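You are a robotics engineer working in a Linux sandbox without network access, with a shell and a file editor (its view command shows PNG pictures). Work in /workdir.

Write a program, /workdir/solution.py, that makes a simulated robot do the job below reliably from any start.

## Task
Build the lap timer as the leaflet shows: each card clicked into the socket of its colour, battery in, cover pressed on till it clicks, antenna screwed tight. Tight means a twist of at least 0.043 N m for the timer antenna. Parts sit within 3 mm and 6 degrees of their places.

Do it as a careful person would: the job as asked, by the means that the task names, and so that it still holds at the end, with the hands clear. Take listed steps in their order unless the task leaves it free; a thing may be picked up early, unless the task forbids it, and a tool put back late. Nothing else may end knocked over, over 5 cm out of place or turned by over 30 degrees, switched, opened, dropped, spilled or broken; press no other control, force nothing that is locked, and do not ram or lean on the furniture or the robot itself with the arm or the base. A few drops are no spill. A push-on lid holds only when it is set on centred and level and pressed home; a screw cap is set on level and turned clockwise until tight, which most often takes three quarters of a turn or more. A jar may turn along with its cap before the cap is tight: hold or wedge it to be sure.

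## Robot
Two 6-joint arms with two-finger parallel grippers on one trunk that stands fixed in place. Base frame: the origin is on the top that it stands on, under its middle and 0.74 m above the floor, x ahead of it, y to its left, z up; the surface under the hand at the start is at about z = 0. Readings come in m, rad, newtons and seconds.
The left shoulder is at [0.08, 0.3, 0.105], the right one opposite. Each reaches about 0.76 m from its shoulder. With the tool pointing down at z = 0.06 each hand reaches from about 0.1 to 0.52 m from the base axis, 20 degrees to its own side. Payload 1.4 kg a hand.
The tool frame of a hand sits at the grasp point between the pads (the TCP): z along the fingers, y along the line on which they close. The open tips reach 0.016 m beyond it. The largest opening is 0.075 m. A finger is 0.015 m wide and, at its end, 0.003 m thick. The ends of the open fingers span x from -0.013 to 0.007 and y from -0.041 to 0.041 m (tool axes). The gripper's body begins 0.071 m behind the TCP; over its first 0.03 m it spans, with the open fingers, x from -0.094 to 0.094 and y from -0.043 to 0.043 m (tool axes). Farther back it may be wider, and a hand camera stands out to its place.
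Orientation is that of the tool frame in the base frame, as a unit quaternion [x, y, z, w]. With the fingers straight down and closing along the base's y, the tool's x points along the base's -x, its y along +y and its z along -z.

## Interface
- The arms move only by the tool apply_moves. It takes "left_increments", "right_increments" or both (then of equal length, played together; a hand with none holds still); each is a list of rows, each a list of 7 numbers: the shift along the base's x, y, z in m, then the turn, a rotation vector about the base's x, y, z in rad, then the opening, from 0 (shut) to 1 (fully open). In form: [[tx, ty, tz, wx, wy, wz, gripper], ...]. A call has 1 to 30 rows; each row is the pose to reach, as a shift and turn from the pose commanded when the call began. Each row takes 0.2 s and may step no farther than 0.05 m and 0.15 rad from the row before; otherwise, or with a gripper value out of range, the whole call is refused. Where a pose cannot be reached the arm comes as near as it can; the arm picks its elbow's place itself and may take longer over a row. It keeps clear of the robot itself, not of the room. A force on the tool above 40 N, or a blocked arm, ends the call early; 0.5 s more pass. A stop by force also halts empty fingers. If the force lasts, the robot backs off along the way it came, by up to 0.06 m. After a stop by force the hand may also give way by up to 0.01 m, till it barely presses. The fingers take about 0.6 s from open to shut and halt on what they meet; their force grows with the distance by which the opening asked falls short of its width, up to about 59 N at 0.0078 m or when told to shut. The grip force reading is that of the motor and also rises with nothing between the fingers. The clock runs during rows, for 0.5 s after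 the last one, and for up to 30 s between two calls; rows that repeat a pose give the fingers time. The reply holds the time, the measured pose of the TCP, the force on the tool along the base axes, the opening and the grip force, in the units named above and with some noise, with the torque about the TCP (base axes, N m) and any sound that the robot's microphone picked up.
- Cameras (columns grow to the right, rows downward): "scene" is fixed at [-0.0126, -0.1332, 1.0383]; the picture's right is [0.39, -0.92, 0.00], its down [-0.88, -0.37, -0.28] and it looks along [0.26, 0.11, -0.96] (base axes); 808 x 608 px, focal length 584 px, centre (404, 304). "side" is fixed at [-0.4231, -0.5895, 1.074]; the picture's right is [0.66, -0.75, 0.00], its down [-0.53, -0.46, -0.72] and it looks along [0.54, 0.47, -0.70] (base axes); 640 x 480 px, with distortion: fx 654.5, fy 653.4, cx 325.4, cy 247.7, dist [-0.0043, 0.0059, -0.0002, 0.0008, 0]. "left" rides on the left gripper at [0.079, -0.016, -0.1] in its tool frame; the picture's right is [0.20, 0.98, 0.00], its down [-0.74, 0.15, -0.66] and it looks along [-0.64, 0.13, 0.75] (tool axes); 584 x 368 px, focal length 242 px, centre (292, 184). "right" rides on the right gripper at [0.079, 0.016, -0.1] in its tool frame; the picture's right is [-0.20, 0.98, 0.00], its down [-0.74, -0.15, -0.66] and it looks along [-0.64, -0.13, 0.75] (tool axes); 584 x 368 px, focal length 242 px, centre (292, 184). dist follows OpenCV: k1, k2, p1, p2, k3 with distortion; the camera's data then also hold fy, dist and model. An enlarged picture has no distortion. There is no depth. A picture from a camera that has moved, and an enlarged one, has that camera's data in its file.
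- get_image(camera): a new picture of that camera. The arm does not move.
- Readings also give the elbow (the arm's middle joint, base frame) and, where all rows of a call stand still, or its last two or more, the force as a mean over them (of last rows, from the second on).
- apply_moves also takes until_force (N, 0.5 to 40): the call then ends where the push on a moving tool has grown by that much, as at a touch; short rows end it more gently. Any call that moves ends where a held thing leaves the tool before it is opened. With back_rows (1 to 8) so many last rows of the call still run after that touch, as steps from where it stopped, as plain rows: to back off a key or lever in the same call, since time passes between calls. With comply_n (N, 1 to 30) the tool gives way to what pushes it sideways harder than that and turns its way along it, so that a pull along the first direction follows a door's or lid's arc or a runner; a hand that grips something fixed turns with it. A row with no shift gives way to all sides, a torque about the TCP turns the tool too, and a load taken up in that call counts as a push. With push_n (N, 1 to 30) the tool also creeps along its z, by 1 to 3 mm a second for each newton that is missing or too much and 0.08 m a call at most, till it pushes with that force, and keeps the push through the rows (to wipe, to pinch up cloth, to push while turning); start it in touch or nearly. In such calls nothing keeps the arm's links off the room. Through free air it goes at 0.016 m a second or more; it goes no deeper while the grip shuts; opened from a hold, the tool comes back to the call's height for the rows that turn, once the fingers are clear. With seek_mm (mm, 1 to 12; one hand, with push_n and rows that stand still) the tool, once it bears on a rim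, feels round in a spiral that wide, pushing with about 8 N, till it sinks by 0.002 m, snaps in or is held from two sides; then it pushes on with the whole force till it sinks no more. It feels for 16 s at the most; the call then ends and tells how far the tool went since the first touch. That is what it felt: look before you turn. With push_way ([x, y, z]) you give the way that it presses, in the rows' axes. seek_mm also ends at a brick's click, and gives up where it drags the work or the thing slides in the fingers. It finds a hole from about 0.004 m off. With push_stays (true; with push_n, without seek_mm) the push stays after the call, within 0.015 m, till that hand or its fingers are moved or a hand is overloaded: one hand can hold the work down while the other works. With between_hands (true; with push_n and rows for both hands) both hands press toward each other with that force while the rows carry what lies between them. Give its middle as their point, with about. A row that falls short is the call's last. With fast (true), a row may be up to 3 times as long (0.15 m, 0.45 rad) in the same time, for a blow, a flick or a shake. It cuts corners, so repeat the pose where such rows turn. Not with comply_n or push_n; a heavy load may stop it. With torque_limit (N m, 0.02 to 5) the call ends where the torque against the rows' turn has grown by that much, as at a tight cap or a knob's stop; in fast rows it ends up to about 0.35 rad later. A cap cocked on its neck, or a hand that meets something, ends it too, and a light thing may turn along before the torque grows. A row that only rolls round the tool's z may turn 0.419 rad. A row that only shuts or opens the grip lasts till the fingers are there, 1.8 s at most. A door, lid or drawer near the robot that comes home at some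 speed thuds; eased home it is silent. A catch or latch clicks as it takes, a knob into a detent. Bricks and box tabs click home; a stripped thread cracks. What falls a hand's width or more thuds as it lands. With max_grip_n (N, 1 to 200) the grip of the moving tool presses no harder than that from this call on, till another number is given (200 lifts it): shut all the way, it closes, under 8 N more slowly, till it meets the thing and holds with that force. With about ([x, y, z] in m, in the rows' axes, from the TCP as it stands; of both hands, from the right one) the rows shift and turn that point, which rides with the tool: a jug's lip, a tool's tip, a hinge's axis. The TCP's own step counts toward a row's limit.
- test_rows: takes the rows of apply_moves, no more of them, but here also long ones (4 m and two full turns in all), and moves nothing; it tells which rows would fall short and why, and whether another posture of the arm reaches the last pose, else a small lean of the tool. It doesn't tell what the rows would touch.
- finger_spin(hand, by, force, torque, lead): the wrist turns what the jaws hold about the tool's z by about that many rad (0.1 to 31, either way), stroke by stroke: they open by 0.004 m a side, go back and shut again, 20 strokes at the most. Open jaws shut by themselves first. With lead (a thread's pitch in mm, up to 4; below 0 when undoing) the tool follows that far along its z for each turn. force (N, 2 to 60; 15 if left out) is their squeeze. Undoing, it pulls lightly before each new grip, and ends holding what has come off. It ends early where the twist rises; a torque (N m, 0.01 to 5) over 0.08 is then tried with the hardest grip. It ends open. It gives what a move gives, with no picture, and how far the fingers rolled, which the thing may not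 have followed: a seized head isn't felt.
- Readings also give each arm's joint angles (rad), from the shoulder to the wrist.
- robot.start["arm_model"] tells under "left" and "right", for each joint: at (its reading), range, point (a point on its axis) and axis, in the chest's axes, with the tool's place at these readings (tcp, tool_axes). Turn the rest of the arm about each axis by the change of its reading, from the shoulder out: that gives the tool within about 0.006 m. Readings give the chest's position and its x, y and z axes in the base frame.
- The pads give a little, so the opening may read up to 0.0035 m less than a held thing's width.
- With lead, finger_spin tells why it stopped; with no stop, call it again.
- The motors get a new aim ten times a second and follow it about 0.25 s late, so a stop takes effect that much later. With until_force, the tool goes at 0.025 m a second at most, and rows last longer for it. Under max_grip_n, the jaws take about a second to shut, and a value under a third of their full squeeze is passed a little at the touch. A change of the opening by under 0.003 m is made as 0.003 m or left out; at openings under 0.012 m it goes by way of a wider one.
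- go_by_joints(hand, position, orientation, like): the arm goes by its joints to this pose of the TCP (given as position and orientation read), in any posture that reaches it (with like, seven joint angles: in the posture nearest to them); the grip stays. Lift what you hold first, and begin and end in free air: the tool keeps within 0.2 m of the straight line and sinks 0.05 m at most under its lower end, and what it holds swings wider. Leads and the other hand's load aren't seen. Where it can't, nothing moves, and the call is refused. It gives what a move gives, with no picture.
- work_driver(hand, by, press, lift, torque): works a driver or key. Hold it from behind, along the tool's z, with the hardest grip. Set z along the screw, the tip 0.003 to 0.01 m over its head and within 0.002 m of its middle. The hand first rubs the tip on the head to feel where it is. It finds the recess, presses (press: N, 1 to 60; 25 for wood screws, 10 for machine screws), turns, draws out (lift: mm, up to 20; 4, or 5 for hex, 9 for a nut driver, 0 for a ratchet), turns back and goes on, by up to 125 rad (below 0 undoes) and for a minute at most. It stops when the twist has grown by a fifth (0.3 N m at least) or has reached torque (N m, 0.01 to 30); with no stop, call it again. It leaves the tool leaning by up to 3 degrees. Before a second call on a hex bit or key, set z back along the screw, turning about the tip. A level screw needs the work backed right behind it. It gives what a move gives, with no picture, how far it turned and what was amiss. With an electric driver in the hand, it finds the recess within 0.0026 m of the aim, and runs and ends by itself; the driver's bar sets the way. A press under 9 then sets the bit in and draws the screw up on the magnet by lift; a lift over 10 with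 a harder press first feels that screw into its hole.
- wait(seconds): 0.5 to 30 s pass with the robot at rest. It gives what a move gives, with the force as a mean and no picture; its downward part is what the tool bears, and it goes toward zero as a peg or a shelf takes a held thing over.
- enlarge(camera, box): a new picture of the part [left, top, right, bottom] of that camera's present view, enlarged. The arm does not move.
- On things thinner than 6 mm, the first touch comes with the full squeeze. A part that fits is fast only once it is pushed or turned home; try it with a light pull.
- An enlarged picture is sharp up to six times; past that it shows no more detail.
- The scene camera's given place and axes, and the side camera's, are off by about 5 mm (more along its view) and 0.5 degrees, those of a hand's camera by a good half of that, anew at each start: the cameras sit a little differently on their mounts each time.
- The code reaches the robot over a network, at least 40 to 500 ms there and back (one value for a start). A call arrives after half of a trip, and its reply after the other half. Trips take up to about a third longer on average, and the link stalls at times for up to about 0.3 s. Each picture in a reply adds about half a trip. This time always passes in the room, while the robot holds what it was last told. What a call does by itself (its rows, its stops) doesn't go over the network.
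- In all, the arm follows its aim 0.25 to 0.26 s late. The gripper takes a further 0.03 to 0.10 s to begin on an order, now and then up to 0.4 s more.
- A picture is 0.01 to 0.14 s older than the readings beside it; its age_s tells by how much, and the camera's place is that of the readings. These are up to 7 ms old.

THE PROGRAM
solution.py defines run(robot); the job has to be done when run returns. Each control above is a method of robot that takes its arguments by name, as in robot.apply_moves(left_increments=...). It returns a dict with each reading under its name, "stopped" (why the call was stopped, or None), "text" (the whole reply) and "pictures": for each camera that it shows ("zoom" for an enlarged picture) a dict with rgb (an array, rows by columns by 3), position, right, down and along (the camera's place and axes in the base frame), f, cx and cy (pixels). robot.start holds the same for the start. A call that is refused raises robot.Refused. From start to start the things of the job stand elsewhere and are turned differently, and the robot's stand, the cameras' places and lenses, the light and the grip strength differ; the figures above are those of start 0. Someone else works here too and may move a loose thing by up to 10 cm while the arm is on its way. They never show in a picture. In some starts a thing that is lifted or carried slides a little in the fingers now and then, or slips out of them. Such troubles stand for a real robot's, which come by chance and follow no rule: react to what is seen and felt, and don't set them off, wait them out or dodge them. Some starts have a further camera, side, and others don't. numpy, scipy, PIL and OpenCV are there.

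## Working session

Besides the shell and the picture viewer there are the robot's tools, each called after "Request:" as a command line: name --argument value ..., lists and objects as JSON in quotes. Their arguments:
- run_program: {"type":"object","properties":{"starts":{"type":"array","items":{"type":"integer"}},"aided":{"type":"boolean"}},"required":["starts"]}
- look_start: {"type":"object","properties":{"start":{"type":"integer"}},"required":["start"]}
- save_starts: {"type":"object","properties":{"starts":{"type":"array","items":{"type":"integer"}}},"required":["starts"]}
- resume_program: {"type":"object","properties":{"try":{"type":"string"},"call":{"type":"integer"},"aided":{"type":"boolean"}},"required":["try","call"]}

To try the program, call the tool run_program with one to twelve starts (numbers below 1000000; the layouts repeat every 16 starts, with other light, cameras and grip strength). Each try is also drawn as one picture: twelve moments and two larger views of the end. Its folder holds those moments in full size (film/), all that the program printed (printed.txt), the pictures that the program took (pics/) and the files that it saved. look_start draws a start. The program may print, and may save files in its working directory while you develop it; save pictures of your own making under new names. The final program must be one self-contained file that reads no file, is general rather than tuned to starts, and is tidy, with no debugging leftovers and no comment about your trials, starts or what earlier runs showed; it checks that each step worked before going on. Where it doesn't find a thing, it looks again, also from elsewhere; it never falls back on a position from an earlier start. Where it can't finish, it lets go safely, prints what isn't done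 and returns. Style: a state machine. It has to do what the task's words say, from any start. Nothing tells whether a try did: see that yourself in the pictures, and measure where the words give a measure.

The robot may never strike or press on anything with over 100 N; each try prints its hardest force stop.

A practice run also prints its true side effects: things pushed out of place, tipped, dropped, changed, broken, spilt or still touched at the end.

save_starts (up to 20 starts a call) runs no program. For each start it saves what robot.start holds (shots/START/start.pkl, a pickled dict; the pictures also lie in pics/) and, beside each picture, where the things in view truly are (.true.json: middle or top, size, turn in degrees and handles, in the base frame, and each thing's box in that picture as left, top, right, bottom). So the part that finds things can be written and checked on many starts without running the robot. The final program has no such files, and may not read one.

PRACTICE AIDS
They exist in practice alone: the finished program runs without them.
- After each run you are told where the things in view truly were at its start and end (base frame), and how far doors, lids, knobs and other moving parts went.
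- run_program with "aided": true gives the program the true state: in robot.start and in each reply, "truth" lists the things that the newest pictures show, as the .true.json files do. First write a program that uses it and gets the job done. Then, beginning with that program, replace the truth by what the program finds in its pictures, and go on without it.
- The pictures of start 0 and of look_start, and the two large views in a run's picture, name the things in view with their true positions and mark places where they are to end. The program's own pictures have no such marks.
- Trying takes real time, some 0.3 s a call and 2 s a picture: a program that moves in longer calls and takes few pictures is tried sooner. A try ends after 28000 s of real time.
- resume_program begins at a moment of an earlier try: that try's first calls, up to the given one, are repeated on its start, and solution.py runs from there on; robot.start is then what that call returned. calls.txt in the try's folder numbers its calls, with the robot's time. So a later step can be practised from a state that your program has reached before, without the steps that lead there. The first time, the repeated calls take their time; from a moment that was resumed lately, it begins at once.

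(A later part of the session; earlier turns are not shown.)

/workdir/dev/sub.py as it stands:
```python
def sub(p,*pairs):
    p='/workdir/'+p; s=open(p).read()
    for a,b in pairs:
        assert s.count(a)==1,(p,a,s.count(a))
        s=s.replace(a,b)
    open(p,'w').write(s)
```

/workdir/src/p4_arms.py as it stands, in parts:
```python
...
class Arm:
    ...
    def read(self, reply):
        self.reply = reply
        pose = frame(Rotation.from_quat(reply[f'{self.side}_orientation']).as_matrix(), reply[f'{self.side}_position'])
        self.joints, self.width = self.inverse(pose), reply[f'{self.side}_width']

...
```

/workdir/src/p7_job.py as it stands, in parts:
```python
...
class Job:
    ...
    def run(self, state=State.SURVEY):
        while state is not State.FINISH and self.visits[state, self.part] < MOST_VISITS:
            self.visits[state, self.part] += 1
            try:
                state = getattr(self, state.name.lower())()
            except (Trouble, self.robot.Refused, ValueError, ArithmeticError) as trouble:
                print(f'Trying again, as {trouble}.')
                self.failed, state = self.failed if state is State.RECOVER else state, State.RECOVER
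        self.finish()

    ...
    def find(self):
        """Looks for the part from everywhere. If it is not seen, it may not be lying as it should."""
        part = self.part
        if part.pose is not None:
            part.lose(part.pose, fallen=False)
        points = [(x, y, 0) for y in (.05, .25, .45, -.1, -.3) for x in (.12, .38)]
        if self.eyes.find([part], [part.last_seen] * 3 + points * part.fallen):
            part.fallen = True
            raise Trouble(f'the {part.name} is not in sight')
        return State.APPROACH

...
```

```bash
cd /workdir; python3 - <<'E'
exec(open('dev/sub.py').read())
sub('src/p7_job.py',('''        points = [(x, y, 0) for y in (.05, .25, .45, -.1, -.3) for x in (.12, .38)]
        if self.eyes.find([part], [part.last_seen] * 3 + points * part.fallen):
''','''        elsewhere = [(x, y, 0) for y in (.05, .25, .45, -.1, -.3) for x in (.12, .38) if part.fallen]
        if self.eyes.find([part], [part.last_seen] * 3 + elsewhere):
'''),
("except (Trouble, self.robot.Refused, ValueError, ArithmeticError) as trouble:","except Exception as trouble:  # whatever it is, the hands must not be left in the work"))
E
grep -n "fallen" src/p*.py | cut -c1-170; awk '/^APPROACH red/{n++} n>=1' runs/034_start50/log.txt | grep -v "timer q" | cut -c1-175 | sed -n 1,135p | tail -85
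```

```text
src/p3_things.py:77:        self.tumbled, self.fitted, self.fallen = [], False, False
src/p3_things.py:79:    def lose(self, near, fallen=True):
src/p3_things.py:81:        self.pose, self.last_seen, self.fallen = None, np.r_[near[:2, 3], 0], self.fallen or fallen
src/p3_things.py:90:        return [self.attitudes] + (self.tumbled if self.fallen else [])
src/p5_eyes.py:100:        """Looks closely for a thing that rests within the slack of a guess. A fallen one may lie anyhow, and be
src/p5_eyes.py:113:                height = max(thing.height, thing.fallen * (guess[Z, 3] - attitudes[0][Z, 3]))
src/p5_eyes.py:116:                if attitudes is thing.attitudes and (camera.arm or thing.fallen):
src/p5_eyes.py:128:        if thing.fallen and best.quality < .8:
src/p5_eyes.py:143:        on_top = gaps[0] < -5 * MM and thing.fallen
src/p5_eyes.py:147:        """The view with wood painted over what cannot be a fallen part: the robot, the obstacles and, away from
src/p5_eyes.py:167:        view = self.sifted(camera, view, thing) if thing.fallen else view
src/p5_eyes.py:171:        for _, guess in sorted(guesses, key=lambda guess: -guess[0])[:3 if thing.fallen else 5]:
src/p7_job.py:72:            part.lose(part.pose, fallen=False)
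src/p7_job.py:80:            part.lose(part.pose, fallen=False)
src/p7_job.py:81:        elsewhere = [(x, y, 0) for y in (.05, .25, .45, -.1, -.3) for x in (.12, .38) if part.fallen]
src/p7_job.py:83:            part.fallen = True
src/p7_job.py:139:            part.fallen = True
src/p7_job.py:163:        part.fallen = part.pose[Z, Z] < .95
src/p7_job.py:164:        if part.fallen:
src/p7_job.py:329:            part.fallen = True
src/p7_job.py:350:        part.pose, part.fallen = seen.pose, True
GRASP red card call=128 t=212 real=353
    grip right 0 -> 0.0292 26.3
      fit#46 [57] red card q 0.98 n 123 moved [-0.4 -0.3  1.3 -0.2  0.2 -0.3] at [276.6 -48.6  45.9] 0.1s
HAND_OVER red card call=134 t=222 real=364
      fit#47 [58] red card q 1.00 n 125 moved [ 0.   0.  -0.1 -0.3 -0.1 -0.1] at [286.1  55.8  61.2] 0.1s
      fit#48 [59] red card q 0.93 n 75 moved [ 1.1  3.4  1.7  0.  -0.5  0.1] at [288.9  55.2  64. ] 0.1s
      fit#49 [60] red card q 0.93 n 82 moved [ 1.5  1.  -0.9 -0.1 -0.2  0.1] at [290.8  55.3  63.4] 0.0s
    grip left 0 -> 0.0101 55.2
    grip right 0.046 -> 0.0462 0.0
      fit#50 [61] red card q 0.95 n 42 moved [-0.4  0.1  0.1 -0.1 -0.2 -0.2] at [282.1  69.1  71.9] 0.0s
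ALIGN red card call=148 t=242 real=393
      fit#51 [62] red card q 0.71 n 32 moved [-0.3 -0.1  0.   0.  -0.   0.1] at [201.  314.6  84.7] 0.4s
      fit#54 [63, 64] red card q 0.85 n 119 moved [-0.  -0.1  0.  -0.  -0.   0.1] at [197.5 315.6  49.6] 0.1s
PRESS red card call=161 t=263 real=426
   down [-7.1 -1.1 -0.7 -0.7  0.6 -0.1] [-0.9, -1.1, 9.7]
   pushed 20 [-4.8  0.5 -0.  -1.   0.7  0.5] [-1.2, -1.2, 19.1]
   pushed 26 [-1.5 -1.1  0.1 -1.4  1.  -0.1] [-2.5, -2.2, 25.9]
   pushed 30 [-0.8 -1.  -0.3 -1.5  1.1 -0. ] [-3.0, -3.0, 30.3]
   eased [-6.3  0.2 -0.  -0.9  1.   0.7] [-0.9, -0.8, 2.0]
  !! Trouble('the red card did not go home')
RECOVER red card call=167 t=276 real=444
ALIGN red card call=168 t=277 real=446
      fit#55 [65] red card q 0.71 n 32 moved [-0.   0.1 -0.   0.  -0.  -0. ] at [200.6 316.6  71.8] 0.4s
      fit#58 [66, 67] red card q 0.88 n 120 moved [-0.1 -0.1  0.  -0.  -0.   0. ] at [198.2 316.   51.3] 0.1s
PRESS red card call=177 t=285 real=459
   down [-6.8  0.   0.2 -0.3  0.2  0.2] [0.1, -1.1, 8.8]
   pushed 20 [-4.   1.3 -0.1 -0.5  0.2  0.9] [-1.6, -1.6, 20.4]
   pushed 26 [-0.8 -0.6 -0.1 -0.6  0.3  0.4] [-1.2, -2.0, 24.7]
   pushed 30 [-0.2 -0.4 -0.  -0.7  0.5  0.4] [-1.8, -2.4, 31.1]
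   eased [-5.5  1.   0.  -0.5  0.5  0.9] [-0.4, 0.0, 1.2]
  !! Trouble('the red card did not go home')
RECOVER red card call=183 t=298 real=480
ALIGN red card call=184 t=299 real=481
      fit#59 [68] red card q 0.71 n 32 moved [ 0.  0. -0.  0.  0.  0.] at [201.3 315.9  70.6] 1.9s
      fit#62 [69, 70] red card q 0.88 n 120 moved [ 0.  -0.   0.   0.1  0.1  0.1] at [199.6 316.9  51.2] 0.1s
PRESS red card call=193 t=307 real=497
   down [-7.1  0.4 -0.3 -0.1  0.2  0.2] [-0.1, -0.2, 8.9]
   pushed 20 [-4.3  1.7  0.1 -0.4  0.4  1. ] [-1.6, -1.0, 21.0]
   pushed 26 [-0.5 -0.7  0.2 -0.7  0.9  0.5] [-0.5, -1.5, 26.5]
   pushed 30 [ 0.1 -0.4  0.4 -0.8  1.   0.5] [-2.2, -1.8, 31.6]
   eased [-5.4  1.1  0.1 -0.8  1.   1.1] [-0.7, -0.5, 1.7]
    grip left 0.019 -> 0.019 0.1
   opened [-5.7  1.1 -0.3 -0.6  1.3  1.1] [-0.2, 0.3, 2.0]
CHECK red card call=201 t=323 real=519
      fit#65 [71, 72] red card q 0.21 n 56 moved [-0.5 -6.8 -1.  -3.9  2.9 -0.8] at [192.4 317.8  36.6] 1.9s
   check 0.21212121212121213 [-0.5 -6.8 -1.  -3.9  2.9 -0.8]
FIND red card call=203 t=323 real=523
      fit#66 [74] red card q 0.25 n 34 moved [ 3.9 -0.  -3.  -2.5 -0.2 -6.1] at [203.  326.3   2.5] 0.9s
      fit#67 [74] red card q 0.04 n 7 moved [ 0.4  1.6 -1.1  0.2  0.  -1.6] at [196.4 341.5   4.4] 0.7s
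      fit#68 [74] red card q 0.27 n 36 moved [-1.  -0.3  0.5 13.9  7.   2.2] at [198.  329.5  13.2] 0.6s
      fit#69 [74] red card q 0.24 n 33 moved [ -0.3  -0.6  -0.2   5.   -1.5 -13.4] at [197.7 330.1  13.8] 0.9s
      fit#70 [74] red card q 0.27 n 35 moved [-2.7  0.3 -1.4 -4.9 -7.1  1.4] at [198.3 329.9  12.6] 1.0s
      fit#71 [74] red card q 0.28 n 38 moved [ 0.3 -1.1 -0.9  1.3  1.7 -5.1] at [199.2 330.5  12.8] 1.9s
      fit#72 [75] red card q 0.24 n 33 moved [ 2.6  8.3  3.8  0.  -0.7  7.9] at [198.3 320.4  17.3] 1.3s
      fit#73 [75] red card q 0.10 n 12 moved [ 1.  -1.  -5.7  0.2  2.9 -1.7] at [177.  324.3  12.5] 1.2s
      fit#74 [75] red card q 0.21 n 24 moved [ 3.  -1.2  1.8 11.3  0.9 -0.6] at [185.7 317.4  12.3] 1.0s
      fit#75 [75] red card q 0.17 n 28 moved [  1.3  -3.6  -1.6  -2.9 -11.7   0.4] at [188.4 316.4  12.2] 1.7s
      fit#76 [75] red card q 0.23 n 30 moved [1.8 0.5 2.6 2.5 4.8 5.9] at [193.1 320.7  14.4] 0.8s
      fit#77 [75] red card q 0.21 n 32 moved [-1.7  6.6  4.3  1.1  1.4 -1.6] at [197.  321.3  17.2] 0.9s
      fit#78 [76] red card q 0.24 n 32 moved [ 0.9  0.1 -0.4 -3.  -0.7 -5.9] at [200.3 322.1  13.1] 1.1s
      fit#79 [76] red card q 0.10 n 13 moved [ 1.7 -0.7  2.2  0.8 -6.7 -2.9] at [209.  321.4  12.8] 1.0s
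      fit#80 [76] red card q 0.10 n 13 moved [ 2.3 -0.4 -0.8  0.6 -6.7 -3. ] at [208.8 321.4  13.1] 0.6s
      fit#81 [76] red card q 0.30 n 41 moved [ 0.8  1.3 -4.6  1.9  4.4  0.3] at [197.5 326.3  12.7] 0.8s
      fit#82 [76] red card q 0.22 n 30 moved [  0.9  -2.1   1.1  -4.1   1.7 -10.5] at [197.9 321.7  13.4] 1.1s
      fit#83 [76] red card q 0.21 n 33 moved [ 0.6 -1.3  1.   1.7  0.2 -1.1] at [197.9 322.6  13.5] 0.7s
      fit#84 [76] red card q 0.55 n 41 moved [-0.2  0.1  0.1  0.3  3.2 -0.4] at [195.6 323.2  21.1] 2.1s
      fit#85 [78] red card q 0.24 n 33 moved [ 2.2  0.2 -2.2 -2.7 -0.4 -6.1] at [202.7 325.9   3.3] 1.1s
      fit#86 [78] red card q 0.21 n 32 moved [ 0.9  5.1 -1.7 -4.4 -1.1  6.3] at [198.9 340.9   3.8] 1.1s
      fit#87 [78] red card q 0.26 n 41 moved [ 3.6 -0.2  1.7 -2.1  2.6 13. ] at [202.6 326.3  13.3] 1.7s
      fit#88 [78] red card q 0.24 n 33 moved [ 0.1  0.1 -0.5 -3.1  1.8  3. ] at [198.8 332.5  13.6] 0.9s
      fit#89 [78] red card q 0.20 n 25 moved [-3.5  1.2 -0.4 -8.9 -4.   5.7] at [212.7 334.   12.3] 1.2s
      fit#90 [78] red card q 0.28 n 39 moved [ 0.1 -1.  -0.9  1.   2.  -5.1] at [199.1 330.4  12.9] 2.0s
      fit#91 [78] red card q 0.37 n 50 moved [-4.   0.9  1.2 -2.6 -3.6  8.9] at [192.7 314.8  39.9] 2.1s
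      fit#92 [79] red card q 0.24 n 33 moved [ 0.9  0.4 -0.6 -2.8 -0.4 -6.1] at [200.6 322.3  12.9] 1.9s
      fit#93 [79] red card q 0.23 n 33 moved [ 0.2 -0.7 -0.6  8.9  7.2  1.7] at [198.2 328.6  12.8] 1.3s
      fit#94 [79] red card q 0.12 n 15 moved [ 1.5 -0.3 -0.3  1.  -7.5 -2.4] at [209.  320.9  13.2] 1.0s
      fit#95 [79] red card q 0.12 n 17 moved [ 0.2 -1.1  2.4  0.9 -0.6  0.7] at [208.4 318.9  13.3] 1.0s
      fit#96 [79] red card q 0.16 n 22 moved [ 1.6 -0.6 -0.3 -1.2 -0.6 -4.2] at [200.  321.4  12.9] 1.2s
      fit#97 [79] red card q 0.23 n 36 moved [ 0.8  0.4  0.3 -0.5  1.4 -2.2] at [200.6 322.2  13.4] 1.3s
      fit#98 [80] red card q 0.06 n 7 moved [ 2.4 -1.1  1.9  0.4  0.3 -0.9] at [221.6 332.3  15.4] 1.4s
      fit#99 [80] red card q 0.06 n 7 moved [-2.  -0.9 -0.4  1.3  0.5  0.3] at [209.2 342.1  12.6] 0.8s
      fit#100 [80] red card q 0.04 n 4 moved [ 1.5  0.4  1.4  1.2 -0.4 -0.8] at [222.9 335.2  13.9] 1.5s
      fit#101 [80] red card q 0.02 n 2 moved [ 0.4 -1.  -0.3 -0.2 -0.5  0.2] at [221.7 339.7  13.9] 1.5s
      fit#102 [80] red card q 0.19 n 18 moved [ 4.8 -1.8  0.8 -5.8 -0.5  2.2] at [221.5 336.5  15.4] 1.2s
      fit#103 [80] red card q 0.17 n 26 moved [ -2.4 -10.1  -0.5  -2.   -2.3  -2.1] at [211.9 332.   11.2] 2.2s
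```

```bash
cd /workdir && cat build.sh && wc -l src/*.py dev/debug.py && cat dev/debug.py
```

```text
#!/bin/sh
cd /workdir; cat src/p*.py > solution.py; [ "$1" = final ] || cat dev/debug.py >> solution.py; python3 -m py_compile solution.py && wc -l solution.py
    96 src/p1_geometry.py
   287 src/p2_vision.py
   212 src/p3_things.py
   307 src/p4_arms.py
   343 src/p5_eyes.py
   257 src/p6_plans.py
   392 src/p7_job.py
   139 dev/debug.py
  2033 total


# ---- development hooks (not part of the final program)
import pickle, time, os, sys
np.set_printoptions(precision=3, suppress=True, linewidth=200)
DBG = dict(n=0, log=open('log.txt', 'w'), robot=None, clock=0, keep=[])
SKIP = ()
LIMIT = 4200
RESUME = None
STOP = None
DROPS = 1 / 28
PROBE = None
NO_SIDE = .5
def log(*a):
    print(*a, file=DBG['log'], flush=True)
def six(p): return (untwist(p) / np.repeat([MM, DEG], 3)).round(1)
_View = View.__init__
def _view_init(self, picture, gains, pose, screens=(), balls=np.zeros((0, 4))):
    _View(self, picture, gains, pose, screens, balls)
    DBG['n'] += 1; self.id = DBG['n']
    cv2.imwrite(f'v{self.id:03d}.png', picture['rgb'][..., ::-1])
    pickle.dump(dict(pic={k: v for k, v in picture.items() if k != 'rgb'}, gains=gains, pose=pose, balls=balls, hands=[(a.width, a.tool) for a in DBG['job'].arms], screens=[(p, m) for s, p, m in screens]), open(f'v{self.id:03d}.pkl', 'wb'))
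    watchdog()
View.__init__ = _view_init
class Overtime(BaseException): pass
def watchdog():
    if time.time() - DBG['t0'] > LIMIT or DBG['clock'] > 6000: raise Overtime()
_fit = fit
def fit(views, shape, guess, doubt, reach=6, others=(), enough=.85):
    t = time.time(); r = _fit(views, shape, guess, doubt, reach, others, enough)
    names = {id(t.shape): t.name for t in DBG['job'].things}
    DBG['keep'].append(dict(views=[(v.id, v.pose, bool(v.screens)) for v in views], name=names.get(id(shape), 'other'), guess=guess, freedom=doubt, reach=reach, others=[(names[id(s)], p) for s, p in others], result=tuple(r)))
    log(f'      fit#{len(DBG["keep"]) - 1}', [v.id for v in views], names.get(id(shape), 'other'), 'q %.2f n %d' % r[1:], 'moved', six(inv(guess) @ r.pose), 'at', (r.pose[:3, 3] * 1000).round(1), '%.1fs' % (time.time() - t))
    return r
_take = Arm.take
def _take2(self, reply, freely=True):
    DBG['clock'] = reply['clock']; watchdog()
    notes = [l for l in reply['text'].split('\n') if l and not l.startswith(('left_', 'right_', 'chest', 'clock', 'stops so far')) and 'stops so far' not in l and 'joints allow' not in l]
    if notes or reply['stopped']: log('    note', self.side, reply['clock'], notes, reply['stopped'])
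    return _take(self, reply, freely)
Arm.take = _take2
_play = Arm.play
def _play2(self, qs, **o):
    DBG.setdefault('plays', []).append(dict(side=self.side, clock=DBG['clock'], qs=np.array(qs), start=self.joints, other=self.other.joints, offsets=self.offsets, correction=self.correction, things=[(t.name, t.pose) for t in self.things], held=self.held and (self.held.name, self.in_hand), opening=self.opening))
    if DROPS and self.held and self.opening == 0 and not o and len(qs) >= 4 and DBG['state'] in ('GRASP', 'LAY_DOWN', 'HAND_OVER', 'ALIGN') and self.held.name not in DBG['dropped']:
        hit = np.nonzero(DBG['rng'].random(len(qs)) < DROPS * (1 if self.held.kind == 'card' else 2.5))[0]
        if len(hit) and np.abs(qs[-1] - qs[0]).max() > .02:
            DBG['dropped'].add(self.held.name); _play(self, qs[:hit[0] + 1])
            log('  FORCED DROP', self.held.name, DBG['state'], ((self.tool @ self.in_hand)[:3, 3] * 1000).round())
            self.opening = self.held_width + 12 * MM; _play(self, [self.aim] * 2); self.opening = 0
            return _play(self, [self.aim] * 7, max_grip_n=10)
    return _play(self, qs, **o)
Arm.play = _play2
_grip = Arm.grip
def _grip2(self, opening, **o):
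    _grip(self, opening, **o); log('    grip', self.side, opening, '->', self.width, self.reply[self.side + '_grip_force'])
Arm.grip = _grip2
_meets = Arm.meets_body
def _meets2(self, qs, opening):
    r = _meets(self, qs, opening); t = self.forward(qs[3])
    if r: log('      refused', self.side, t[:3, 3], t[:3, X].round(1), t[:3, Z].round(1), self.forward(qs[-1])[:3, 3])
    return r
Arm.meets_body = _meets2
_best = Planner.best_grip
def _best2(self, part):
    g = _best(self, part); log('    grip plan', g.arm.side, 'score %.1f' % g.score, 'direct', g.direct, 'open', round(g.opening, 3), 'tilt %.0f' % (np.arccos(min(1, -g.tool[2, 2])) / DEG), g.tool[:3, 3], g.tool[:3, X].round(1), g.sweep); return g
Planner.best_grip = _best2
for _s in State:
    if hasattr(Job, _s.name.lower()):
        def _wrap(f, name):
            def g(self):
                log(f'{name} {self.part.name if self.part else ""} call={DBG["calls"]} t={DBG["clock"]:.0f} real={time.time() - DBG["t0"]:.0f}')
                DBG['state'] = name
                if STOP and STOP(self, name): raise Overtime()
                dump(self, name)
                try: r = f(self)
                except Exception as e: log('  !!', repr(e)); raise
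                if name == 'CALIBRATE': log('  offsets', [((a.offsets / DEG).round(1), six(a.stand)) for a in self.arms], 'timer', six(self.timer.pose))
                if name in ('SURVEY', 'SCOUT'): log('  rig %.2f things' % self.eyes.rig_score, [(t.name, None if t.pose is None else (t.pose[:3, 3] * 1000).round().astype(int).tolist() + [round(heading(t.pose, Z) / DEG)]) for t in self.things])
                return r
            return g
        setattr(Job, _s.name.lower(), _wrap(getattr(Job, _s.name.lower()), _s.name))
ARM = 'offsets stand correction mount in_hand held_width aim opening adrift heard joints width reply'.split()
def dump(job, name):
    d = dict(state=name, clock=DBG['clock'], part=job.part and job.part.name, seat=job.seat, rolled=job.rolled, failed=job.failed and job.failed.name,
             grip=job.grip and tuple(job.grip._replace(arm=job.grip.arm.side)),
             arms=[({k: getattr(a, k) for k in ARM}, a.held and a.held.name) for a in job.arms],
             cams=[(c.correction, c.anchored) for c in job.eyes.fixed], overview=job.eyes.overview and job.eyes.overview.id,
             things=[(t.name, t.pose, getattr(t, 'fitted', None), getattr(t, 'fallen', None)) for t in job.things],
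             last={t.name: t.last_seen for t in job.things}, firsts=[v.id for v in job.eyes.first_views.values()], rig_score=job.eyes.rig_score)
    for a, _ in d['arms']: a['reply'] = {k: v for k, v in a['reply'].items() if k != 'pictures'}
    pickle.dump(d, open(f'state{DBG["calls"]:04d}{name}.pkl', 'wb'))
def restore(job, path):
    d = pickle.load(open(path, 'rb'))
    for name, pose, fitted, fallen in d['things']:
        if name == 'leaflet': job.things.append(make_leaflet()); job.eyes.leaflets.append(job.things[-1])
        t = [t for t in job.things if t.name == name][-1]
        t.pose, t.fitted, t.fallen = pose, fitted, fallen
        t.last_seen = d.get('last', {}).get(name, np.r_[(d['arms'][0][0]['reply']['left_position'])[:2], 0])
    job.eyes.rig_score = d.get('rig_score', .3)
    if 'last' not in d: job.stand.pose = levelled(d['arms'][0][0]['stand'], 0)
    by = {t.name: t for t in job.things}; by[None] = None
    for a, (fields, held) in zip(job.arms, d['arms']): vars(a).update(fields); a.held = by[held]
    for c, (c.correction, c.anchored) in zip(job.eyes.fixed, d['cams']): pass
    job.part, job.seat, job.rolled, job.failed = by[d['part']], d['seat'], d['rolled'], d['failed'] and State[d['failed']]
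    if d['grip']: job.grip = Grip(*d['grip']); job.grip = job.grip._replace(arm=job.left if job.grip.arm == 'left' else job.right)
    def old(k):
        f = f'{os.path.dirname(path)}/v{k:03d}'; v = pickle.load(open(f + '.pkl', 'rb'))
        return View(dict(v['pic'], rgb=cv2.imread(f + '.png')[..., ::-1]), v['gains'], v['pose'])
    job.eyes.overview = old(d['overview'])
    job.eyes.first_views = {c: old(k) for c, k in zip(job.eyes.fixed, d.get('firsts', [1]))}
    return State[d['state']]
class Counting:
    def __init__(self, robot, start): self.r, self.start, self.Refused = robot, start, robot.Refused
    def __getattr__(self, name):
        def call(**k):
            r = getattr(self.r, name)(**k); DBG['calls'] += 1
            if name == 'test_rows' and 'short' in r['text']: log('    test', len(list(k.values())[0]), r['text'][:420].replace('\n', ' | '))
            return r
        return call
def run(robot):
    DBG['t0'] = time.time(); DBG['calls'] = int(os.path.basename(RESUME)[5:9]) if RESUME else 0
    start = pickle.load(open(os.path.dirname(RESUME) + '/first.pkl', 'rb')) if RESUME else dict(robot.start)
    if not RESUME and int(start['pictures']['scene']['rgb'].sum()) % 100 < 100 * NO_SIDE: start['pictures'] = {k: v for k, v in start['pictures'].items() if k != 'side'}; print('NO SIDE'); log('NO SIDE')
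    pickle.dump(start, open('first.pkl', 'wb'))
    job = DBG['job'] = Job(Counting(robot, start))
    _choose = job.choose
    def choose():
        job.parts = [p for p in job.parts if not any(k in p.name for k in SKIP)]
        return _choose()
    job.choose = choose
    DBG['rng'] = np.random.default_rng(int(start['pictures']['scene']['rgb'].sum())); DBG['dropped'] = set()
    try:
        if PROBE: restore(job, RESUME); exec(open(PROBE).read(), globals()); return probe(job)
        job.run(restore(job, RESUME) if RESUME else State.SURVEY)
        while DROPS and job.part and not job.part.fitted and job.part in job.parts:
            log('  GAVE UP', job.part.name); job.parts.remove(job.part); job.run(State.CHOOSE)
    except Overtime: print('WATCHDOG')
    finally: pickle.dump(DBG['keep'], open('fits.pkl', 'wb')); pickle.dump(DBG.get('plays'), open('plays.pkl', 'wb')); log('end real', round(time.time() - DBG['t0']))
```

```bash
cd /workdir && cat src/p7*.py
```

```text
# --------------------------------------------------------------------------------------------- job

State = enum.Enum('State', 'SURVEY CALIBRATE SCOUT CHOOSE FIND APPROACH NUDGE GRASP LAY_DOWN HAND_OVER '
                           'ALIGN PRESS SET_ON SCREW UNSCREW CHECK RECOVER FINISH')
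MOST_VISITS = 10  # to any one state for any one part
HARDEST_PUSH = 30  # N
TIGHTENING = .1  # N m, with a good margin over what counts as tight
SPINNING_HOLD = 40 * MM  # from the tool to the antenna's middle; held farther out, it would escape the fingers
LEAST_SCREWING = 10  # rad; an antenna that gets tight sooner is cross-threaded


class Job:
    """The state machine. Each state is the method of its name and returns the next state."""

    def __init__(self, robot):
        self.robot = robot
        self.timer, self.holder, self.stand, self.fence, rig = make_timer(), make_holder(), make_stand(), make_fence(), make_rig()
        self.parts = [make_card(colour) for colour in CARD_COLOURS] + [make_battery(), make_cover(), make_antenna()]
        self.things = [self.stand, self.fence, rig, self.timer, self.holder, *self.parts]
        self.arms = self.left, self.right = [Arm(robot, side, self.things) for side in ('left', 'right')]
        self.left.other, self.right.other = self.right, self.left
        self.eyes = Eyes(robot, self.arms, self.timer, rig, self.things)
        self.planner = Planner(self.left, self.right, self.timer, self.things)
        self.part = self.grip = self.seat = self.failed = None
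        self.visits, self.rolled, self.felt_home = Counter(), 0, False

    def run(self, state=State.SURVEY):
        while state is not State.FINISH and self.visits[state, self.part] < MOST_VISITS:
            self.visits[state, self.part] += 1
            try:
                state = getattr(self, state.name.lower())()
            except Exception as trouble:  # whatever it is, the hands must not be left in the work
                print(f'Trying again, as {trouble}.')
                self.failed, state = self.failed if state is State.RECOVER else state, State.RECOVER
        self.finish()

    # Getting to know the bench

    def survey(self):
        """Folds the arms away and finds everything on the bench."""
        if self.eyes.overview is None:
            for arm in self.arms:
                arm.play(arm.spaced([arm.joints, arm.joints - (0, .14, 0, 0, 0, 0), REST], .04))
        self.eyes.look_over()
        if self.eyes.find([self.timer]):
            raise Trouble('the timer is not in sight')
        self.eyes.anchor_fixed()
        self.eyes.look_over()
        if not self.eyes.find_obstacles():
            self.fence.pose = shift(y=self.timer.pose[Y, 3] / MM - 300)
        self.eyes.find([self.holder, *self.parts])
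        return State.CALIBRATE

    def calibrate(self):
        self.eyes.calibrate()
        self.stand.pose = levelled(self.left.stand, 0)
        return State.CHOOSE if self.fence.pose is None else State.SCOUT

    def scout(self):
        """Looks over the fence, with a hand's camera, for obstacles that the fixed cameras do not show."""
        self.eyes.find_obstacles([(x, y, .1) for x in (.25, .45, .35) for y in (-.3, -.2, -.4)])
        self.fence.pose = None
        return State.CHOOSE

    def choose(self):
        """Takes the next part in the leaflet's order, and follows any that have been moved."""
        waiting = [part for part in self.parts if not part.fitted]
        if not waiting:
            return State.FINISH
        self.part = waiting[0]
        for part in self.eyes.look_over(around(None, waiting)):
            part.lose(part.pose, fallen=False)
        self.eyes.find([part for part in waiting if part.pose is None])
        return State.FIND if self.part.pose is None else State.APPROACH

    def find(self):
        """Looks for the part from everywhere. If it is not seen, it may not be lying as it should."""
        part = self.part
        if part.pose is not None:
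            part.lose(part.pose, fallen=False)
        elsewhere = [(x, y, 0) for y in (.05, .25, .45, -.1, -.3) for x in (.12, .38) if part.fallen]
        if self.eyes.find([part], [part.last_seen] * 3 + elsewhere):
            part.fallen = True
            raise Trouble(f'the {part.name} is not in sight')
        return State.APPROACH

    # Picking up

    def approach(self):
        """Brings a hand over the part and sees from there how it lies."""
        part = self.part
        for arm in self.arms:
            arm.correction = arm.stand
        grip = self.grip = self.planner.best_grip(part)
        for _ in range(4):
            arm = grip.arm
            arm.other.rest()
            over, arm.opening = overlook(grip)
            arm.travel(arm.solve([over], spare=0)[0])
            seen = self.eyes.examine(self.eyes.on[arm], part, part.pose, 15 * MM)
            if seen.quality < .5:
                self.planner.avoid(grip)
                return State.FIND
            drift = seen.pose[:3, 3] - part.pose[:3, 3]
            trusted = np.array([np.linalg.norm(drift[:2]) < 15 * MM] * 2 + [abs(drift[Z]) < 9 * MM])
            local = frame(origin=-drift * trusted)
            part.pose, arm.correction = local @ seen.pose, local @ arm.correction
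            grip = self.grip = self.planner.best_grip(part)
            distance, angle = apart(arm.tool, overlook(grip)[0])
            if grip.arm is arm and distance < 15 * MM and angle < 15 * DEG:
                return State.GRASP if grip.sweep is None else State.NUDGE
        raise Trouble(f'there is no steady view of the {part.name}')

    def come_down(self):
        grip, arm = self.grip, self.grip.arm
        arm.opening = grip.opening
        arm.settle(shift(z=self.part.bite + 8) @ grip.tool, 2.5 * MM)
        arm.glide(shift(z=1.5) @ grip.tool)
        arm.settle(grip.tool, 1.2 * MM)

    def nudge(self):
        """Pushes the part along the bench to where a hand can get at it."""
        grip, arm = self.grip, self.grip.arm
        arm.grip(grip.opening)
        self.come_down()
        arm.glide(frame(origin=grip.sweep) @ grip.tool, step=4 * MM)
        back = frame(origin=.9 * grip.sweep) @ grip.tool
        arm.glide(back, shift(z=HOVER) @ back)
        self.part.pose = frame(origin=grip.sweep) @ self.part.pose
        self.planner.avoid(grip)
        return State.FIND

    def grasp(self):
        """Comes down, closes on the part and lifts it."""
        part, grip, arm = self.part, self.grip, self.grip.arm
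        self.come_down()
        arm.grip(0, max_grip_n=part.squeeze)
        if abs(arm.width - grip.width + MM) > 4 * MM:
            part.fallen = True
            raise Trouble(f'the {arm.side} hand missed the {part.name}')
        arm.held, arm.in_hand, arm.held_width = part, grip.in_hand, grip.width
        arm.glide(shift(z=HOVER) @ grip.tool)
        self.eyes.measure_held(arm)
        arm.correction = arm.stand
        return self.onward(arm) if grip.direct else State.LAY_DOWN

    def onward(self, arm):
        return State.HAND_OVER if arm is self.right else State.ALIGN

    def lay_down(self):
        """Sets the part down where the proper hand can take it."""
        arm, part = self.left if self.left.held else self.right, self.part
        arm.other.rest()
        tool = self.planner.free_place(arm)
        arm.travel(arm.solve([shift(z=HOVER) @ tool])[0])
        self.eyes.measure_held(arm)
        tool = shift(z=.5 - carry(tool @ arm.in_hand, surface(arm.held))[:, Z].min() / MM) @ tool
        arm.glide(shift(z=2) @ tool)
        with contextlib.suppress(Blocked):
            arm.settle(tool, 1.5 * MM)
        self.let_go(arm, 7 * MM)
        arm.glide(arm.tool @ shift(z=-20), shift(z=20) @ arm.tool @ shift(z=-20))
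        part.fallen = part.pose[Z, Z] < .95
        if part.fallen:
            return State.FIND
        part.pose = levelled(part.pose, part.height)
        return State.APPROACH

    @staticmethod
    def let_go(arm, gap):
        arm.held.pose, arm.held = arm.tool @ arm.in_hand, None
        arm.grip(arm.held_width + 2 * gap)

    def hand_over(self):
        """The left hand takes a card by its faces, or a part that has tumbled by its top, from the right hand."""
        left, right, part = self.left, self.right, self.part
        hold = self.planner.taking_for(part)
        width = part.width(hold[:3, Y])
        left.rest()
        giving, taking = self.planner.meeting(hold)
        right.travel(giving)
        left.opening = width + TAKING_PLAY
        left.travel(taking)
        self.eyes.measure_held(right)
        pose = right.tool @ right.in_hand
        for standoff in (22, 0):
            view = self.eyes.on[left].look(surroundings(part, pose, 14 * MM))
            seen = fit([view], part.shape, pose, (3, 3, 3, 1, 1, 1), enough=.6)
            pose = seen.pose if seen.quality > .3 else pose
            left.settle(pose @ hold @ shift(z=-standoff), 3 * MM if standoff else MM)
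        left.grip(0, max_grip_n=200 if part.kind == 'card' else part.squeeze)
        if abs(left.width - width + MM) > 4 * MM:
            raise Trouble(f'the left hand missed the {part.name}')
        self.let_go(right, 8 * MM)
        left.held, left.in_hand, left.held_width = part, inv(hold), width
        right.glide(right.tool @ shift(z=-STANDOFF))
        left.glide(left.tool @ shift(z=-20))
        self.eyes.measure_held(left)
        return State.ALIGN

    # Fitting

    def over_seat(self, height):
        """The left tool's pose that holds the part so many mm above its seat."""
        return shift(z=height) @ self.seat @ inv(self.left.in_hand)

    def height(self):
        """How many mm the part in the left hand is above its seat."""
        return ((self.left.tool @ self.left.in_hand)[Z, 3] - self.seat[Z, 3]) / MM

    def check_hold(self):
        if not self.planner.is_direct(self.left, self.part, self.left.in_hand):
            raise Trouble(f'the {self.part.name} has slid too far in the fingers')

    def align(self):
        """Holds the part just over its seat, as seen from both hands."""
        part, left, right = self.part, self.left, self.right
        self.seat = self.planner.seat_for(part, left.in_hand)
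        if self.seat is None:
            return State.LAY_DOWN
        distance, angle = apart(left.tool, self.over_seat(lead_in(part)))
        if distance > 15 * MM or angle > 10 * DEG:
            right.rest()
            left.travel(left.solve([self.over_seat(lead_in(part))], spare=0)[0])
            lookout = self.planner.lookout(part, self.seat)
            if lookout is not None:
                right.travel(lookout)
        self.eyes.measure_held(left)
        self.check_hold()
        left.settle(self.over_seat(lead_in(part) - 5), 4 * MM)
        left.glide(self.over_seat(part.engage + 7))
        for _ in range(4):
            seen = self.eyes.measure_at_timer(part, left.tool @ left.in_hand)
            if seen.quality < .35:
                raise Trouble(f'the {part.name} is not seen in the hand')
            left.in_hand = inv(left.tool) @ seen.pose
            self.check_hold()
            distance, angle = apart(seen.pose, shift(z=part.engage + 5) @ self.seat)
            if distance < 3.5 * MM and angle < 2 * DEG:
                left.settle(self.over_seat(part.engage + 2), .5 * MM, left.in_hand)
                return State.SET_ON if part.kind == 'antenna' else State.PRESS
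            left.settle(self.over_seat(part.engage + 5), 1.5 * MM)
        raise Trouble(f'the {part.name} does not line up')

    def press(self):
        """Pushes the part home, and lets go of it there."""
        part, left = self.part, self.left
        left.heard = ''
        tucks = self.planner.tucks(part, self.seat) if part.tuck else []
        if tucks:
            way = tucks[(self.visits[State.PRESS, part] - 1) % len(tucks)]
            left.settle(way[0], MM, left.in_hand)
            if left.glide(*way[1:], step=MM):
                raise Trouble(f'the {part.name} could not be tucked in')
            log('   tucked', six(inv(self.seat) @ left.tool @ left.in_hand), left.reply['left_force'])
        left.glide(self.over_seat(0), step=2 * MM)
        log('   down', six(inv(self.seat) @ left.tool @ left.in_hand), left.reply['left_force'])
        if part.kind == 'battery' and self.height() > part.engage - 2:
            raise Trouble('the battery stands on the rim of its bay')
        for force in (part.push, part.push + 6, HARDEST_PUSH):
            left.push(force)
            log('   pushed', force, six(inv(self.seat) @ left.tool @ left.in_hand), left.reply['left_force'])
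            self.felt_home = self.height() < 2.5 and ('snap' in left.heard or 'click' in left.heard)
            if self.felt_home or part.kind == 'battery' and self.height() < 2.5:
                break
        height = self.height()
        left.ease_off()
        log('   eased', six(inv(self.seat) @ left.tool @ left.in_hand), left.reply['left_force'])
        if not self.felt_home and height > (2.5 if part.kind == 'battery' else 0):
            raise Trouble(f'the {part.name} did not go home')
        self.let_go(left, 4 * MM)
        log('   opened', six(inv(self.seat) @ left.tool @ left.in_hand), left.reply['left_force'])
        left.glide(shift(z=35) @ left.tool)
        return State.CHECK

    def set_on(self):
        """Lowers the antenna over its stud."""
        left = self.left
        left.glide(self.over_seat(0), step=2 * MM)
        left.push(self.part.push, rows=5)
        log('   pushed', six(inv(self.seat) @ left.tool @ left.in_hand), left.reply['left_force'])
        if self.height() > self.part.engage - 1.3:
            raise Trouble('the antenna did not go over its stud')
        if left.in_hand[Z, 3] > SPINNING_HOLD + 3 * MM:
            left.ease_off()
            self.let_go(left, 8 * MM)
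        left.in_hand[Z, 3] = min(left.in_hand[Z, 3], SPINNING_HOLD)
        self.rolled = 0
        return State.SCREW

    def spin(self, **options):
        """Spins the antenna with the left fingers, from a fresh hold unless they have one. Gives the reply."""
        left = self.left
        if not left.held:
            left.grip(40 * MM)
            left.regain_aim()
            left.settle(self.over_seat(2), 2 * MM)
        left.held, self.part.pose = None, self.seat
        reply = self.robot.finger_spin(hand='left', force=20, **options)
        left.take(reply, freely=False)
        log('   spun', six(inv(self.seat) @ left.tool @ left.in_hand), reply['left_force'], reply['left_torque'], reply['left_width'])
        return reply

    def screw(self):
        """Spins the antenna on until the twist stalls the fingers twice."""
        left, stalls = self.left, 0
        for _ in range(12):
            reply = self.spin(by=4.5, torque=TIGHTENING, lead=1)
            stalled, escaped = (word in (reply['stopped'] or '') for word in ('twist', 'nothing'))
            self.rolled += reply['fingers rolled']
            stalls = stalls + 1 if stalled and reply['fingers rolled'] < .7 else 0
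            if stalls == 2 or escaped:
                break
        self.felt_home = stalls == 2 and self.rolled > LEAST_SCREWING
        if not (self.felt_home or escaped):
            return State.UNSCREW
        left.grip(40 * MM)
        left.regain_aim()
        left.glide(shift(z=35) @ left.tool)
        return State.CHECK

    def unscrew(self):
        """Takes off an antenna that has jammed early, or that turns without getting tight."""
        part, left = self.part, self.left
        self.spin(by=-min(self.rolled, 20) - 4, lead=-1)
        left.grip(0, max_grip_n=part.squeeze)
        left.regain_aim()
        if left.width < left.held_width / 2:
            part.fallen = True
            self.withdraw(left)
            return State.FIND
        left.held = part
        left.glide(shift(z=15) @ left.tool)
        self.eyes.measure_held(left)
        return State.ALIGN

    def check(self):
        """Sees that the part sits in its place. If it does not, it is taken up again."""
        part = self.part
        seen = self.eyes.measure_at_timer(part, self.seat)
        log('   check', seen.quality, six(inv(self.seat) @ seen.pose))
        distance, angle = apart(self.seat, seen.pose)
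        loose = part.kind == 'antenna' and not self.felt_home
        in_place = distance < (5 if self.felt_home or loose else 3) * MM and angle < 5.5 * DEG
        if in_place if seen.quality > .3 else self.felt_home:
            if loose:
                return State.SCREW
            part.pose, part.fitted = self.seat, True
            return State.CHOOSE
        part.pose, part.fallen = seen.pose, True
        return State.APPROACH if seen.quality > .3 else State.FIND

    # When things go wrong

    def recover(self):
        """Draws the hands back and picks the job up again from what they hold."""
        if self.part is None or self.failed in (State.SCREW, State.UNSCREW, State.CHECK):
            return self.failed
        if self.failed in (State.APPROACH, State.NUDGE, State.GRASP) and self.grip:
            self.planner.avoid(self.grip)
        for arm in self.arms:
            self.withdraw(arm)
        holder = next((arm for arm in self.arms if arm.held), None)
        if holder is None:
            return State.CHOOSE if self.part.fitted else State.FIND
        fit_to_go_on = self.planner.is_direct(holder, self.part, holder.in_hand) and self.failed is not State.LAY_DOWN
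        return self.onward(holder) if fit_to_go_on and self.visits[self.onward(holder), self.part] % 3 else State.LAY_DOWN

    def withdraw(self, arm):
        """Opens an empty hand, and backs a hand away from whatever it is at."""
        if not arm.held and arm.opening == 0:
            arm.grip(min(arm.width + 16 * MM, FULL_OPENING))
        if arm.clearance(arm.joints) < 15 * MM:
            way = shift(z=30) @ arm.tool if arm.tool[Z, Z] < -.9 else arm.tool @ shift(z=-STANDOFF)
            if arm.solve([way], spare=.01) is not None:
                arm.glide(way)

    def finish(self):
        """Leaves the hands empty and clear, and tells what is not done."""
        for arm in sorted(self.arms, key=lambda arm: not arm.held):
            with contextlib.suppress(Trouble, self.robot.Refused):
                self.withdraw(arm)
                if arm.held:
                    self.lay_down()
            with contextlib.suppress(Trouble, self.robot.Refused):
                arm.rest()
        missing = [part.name for part in self.parts if not part.fitted]
        print('Not fitted: ' + ', '.join(missing) + '.' if missing else 'The lap timer is built.')


def run(robot):
    Job(robot).run()
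```

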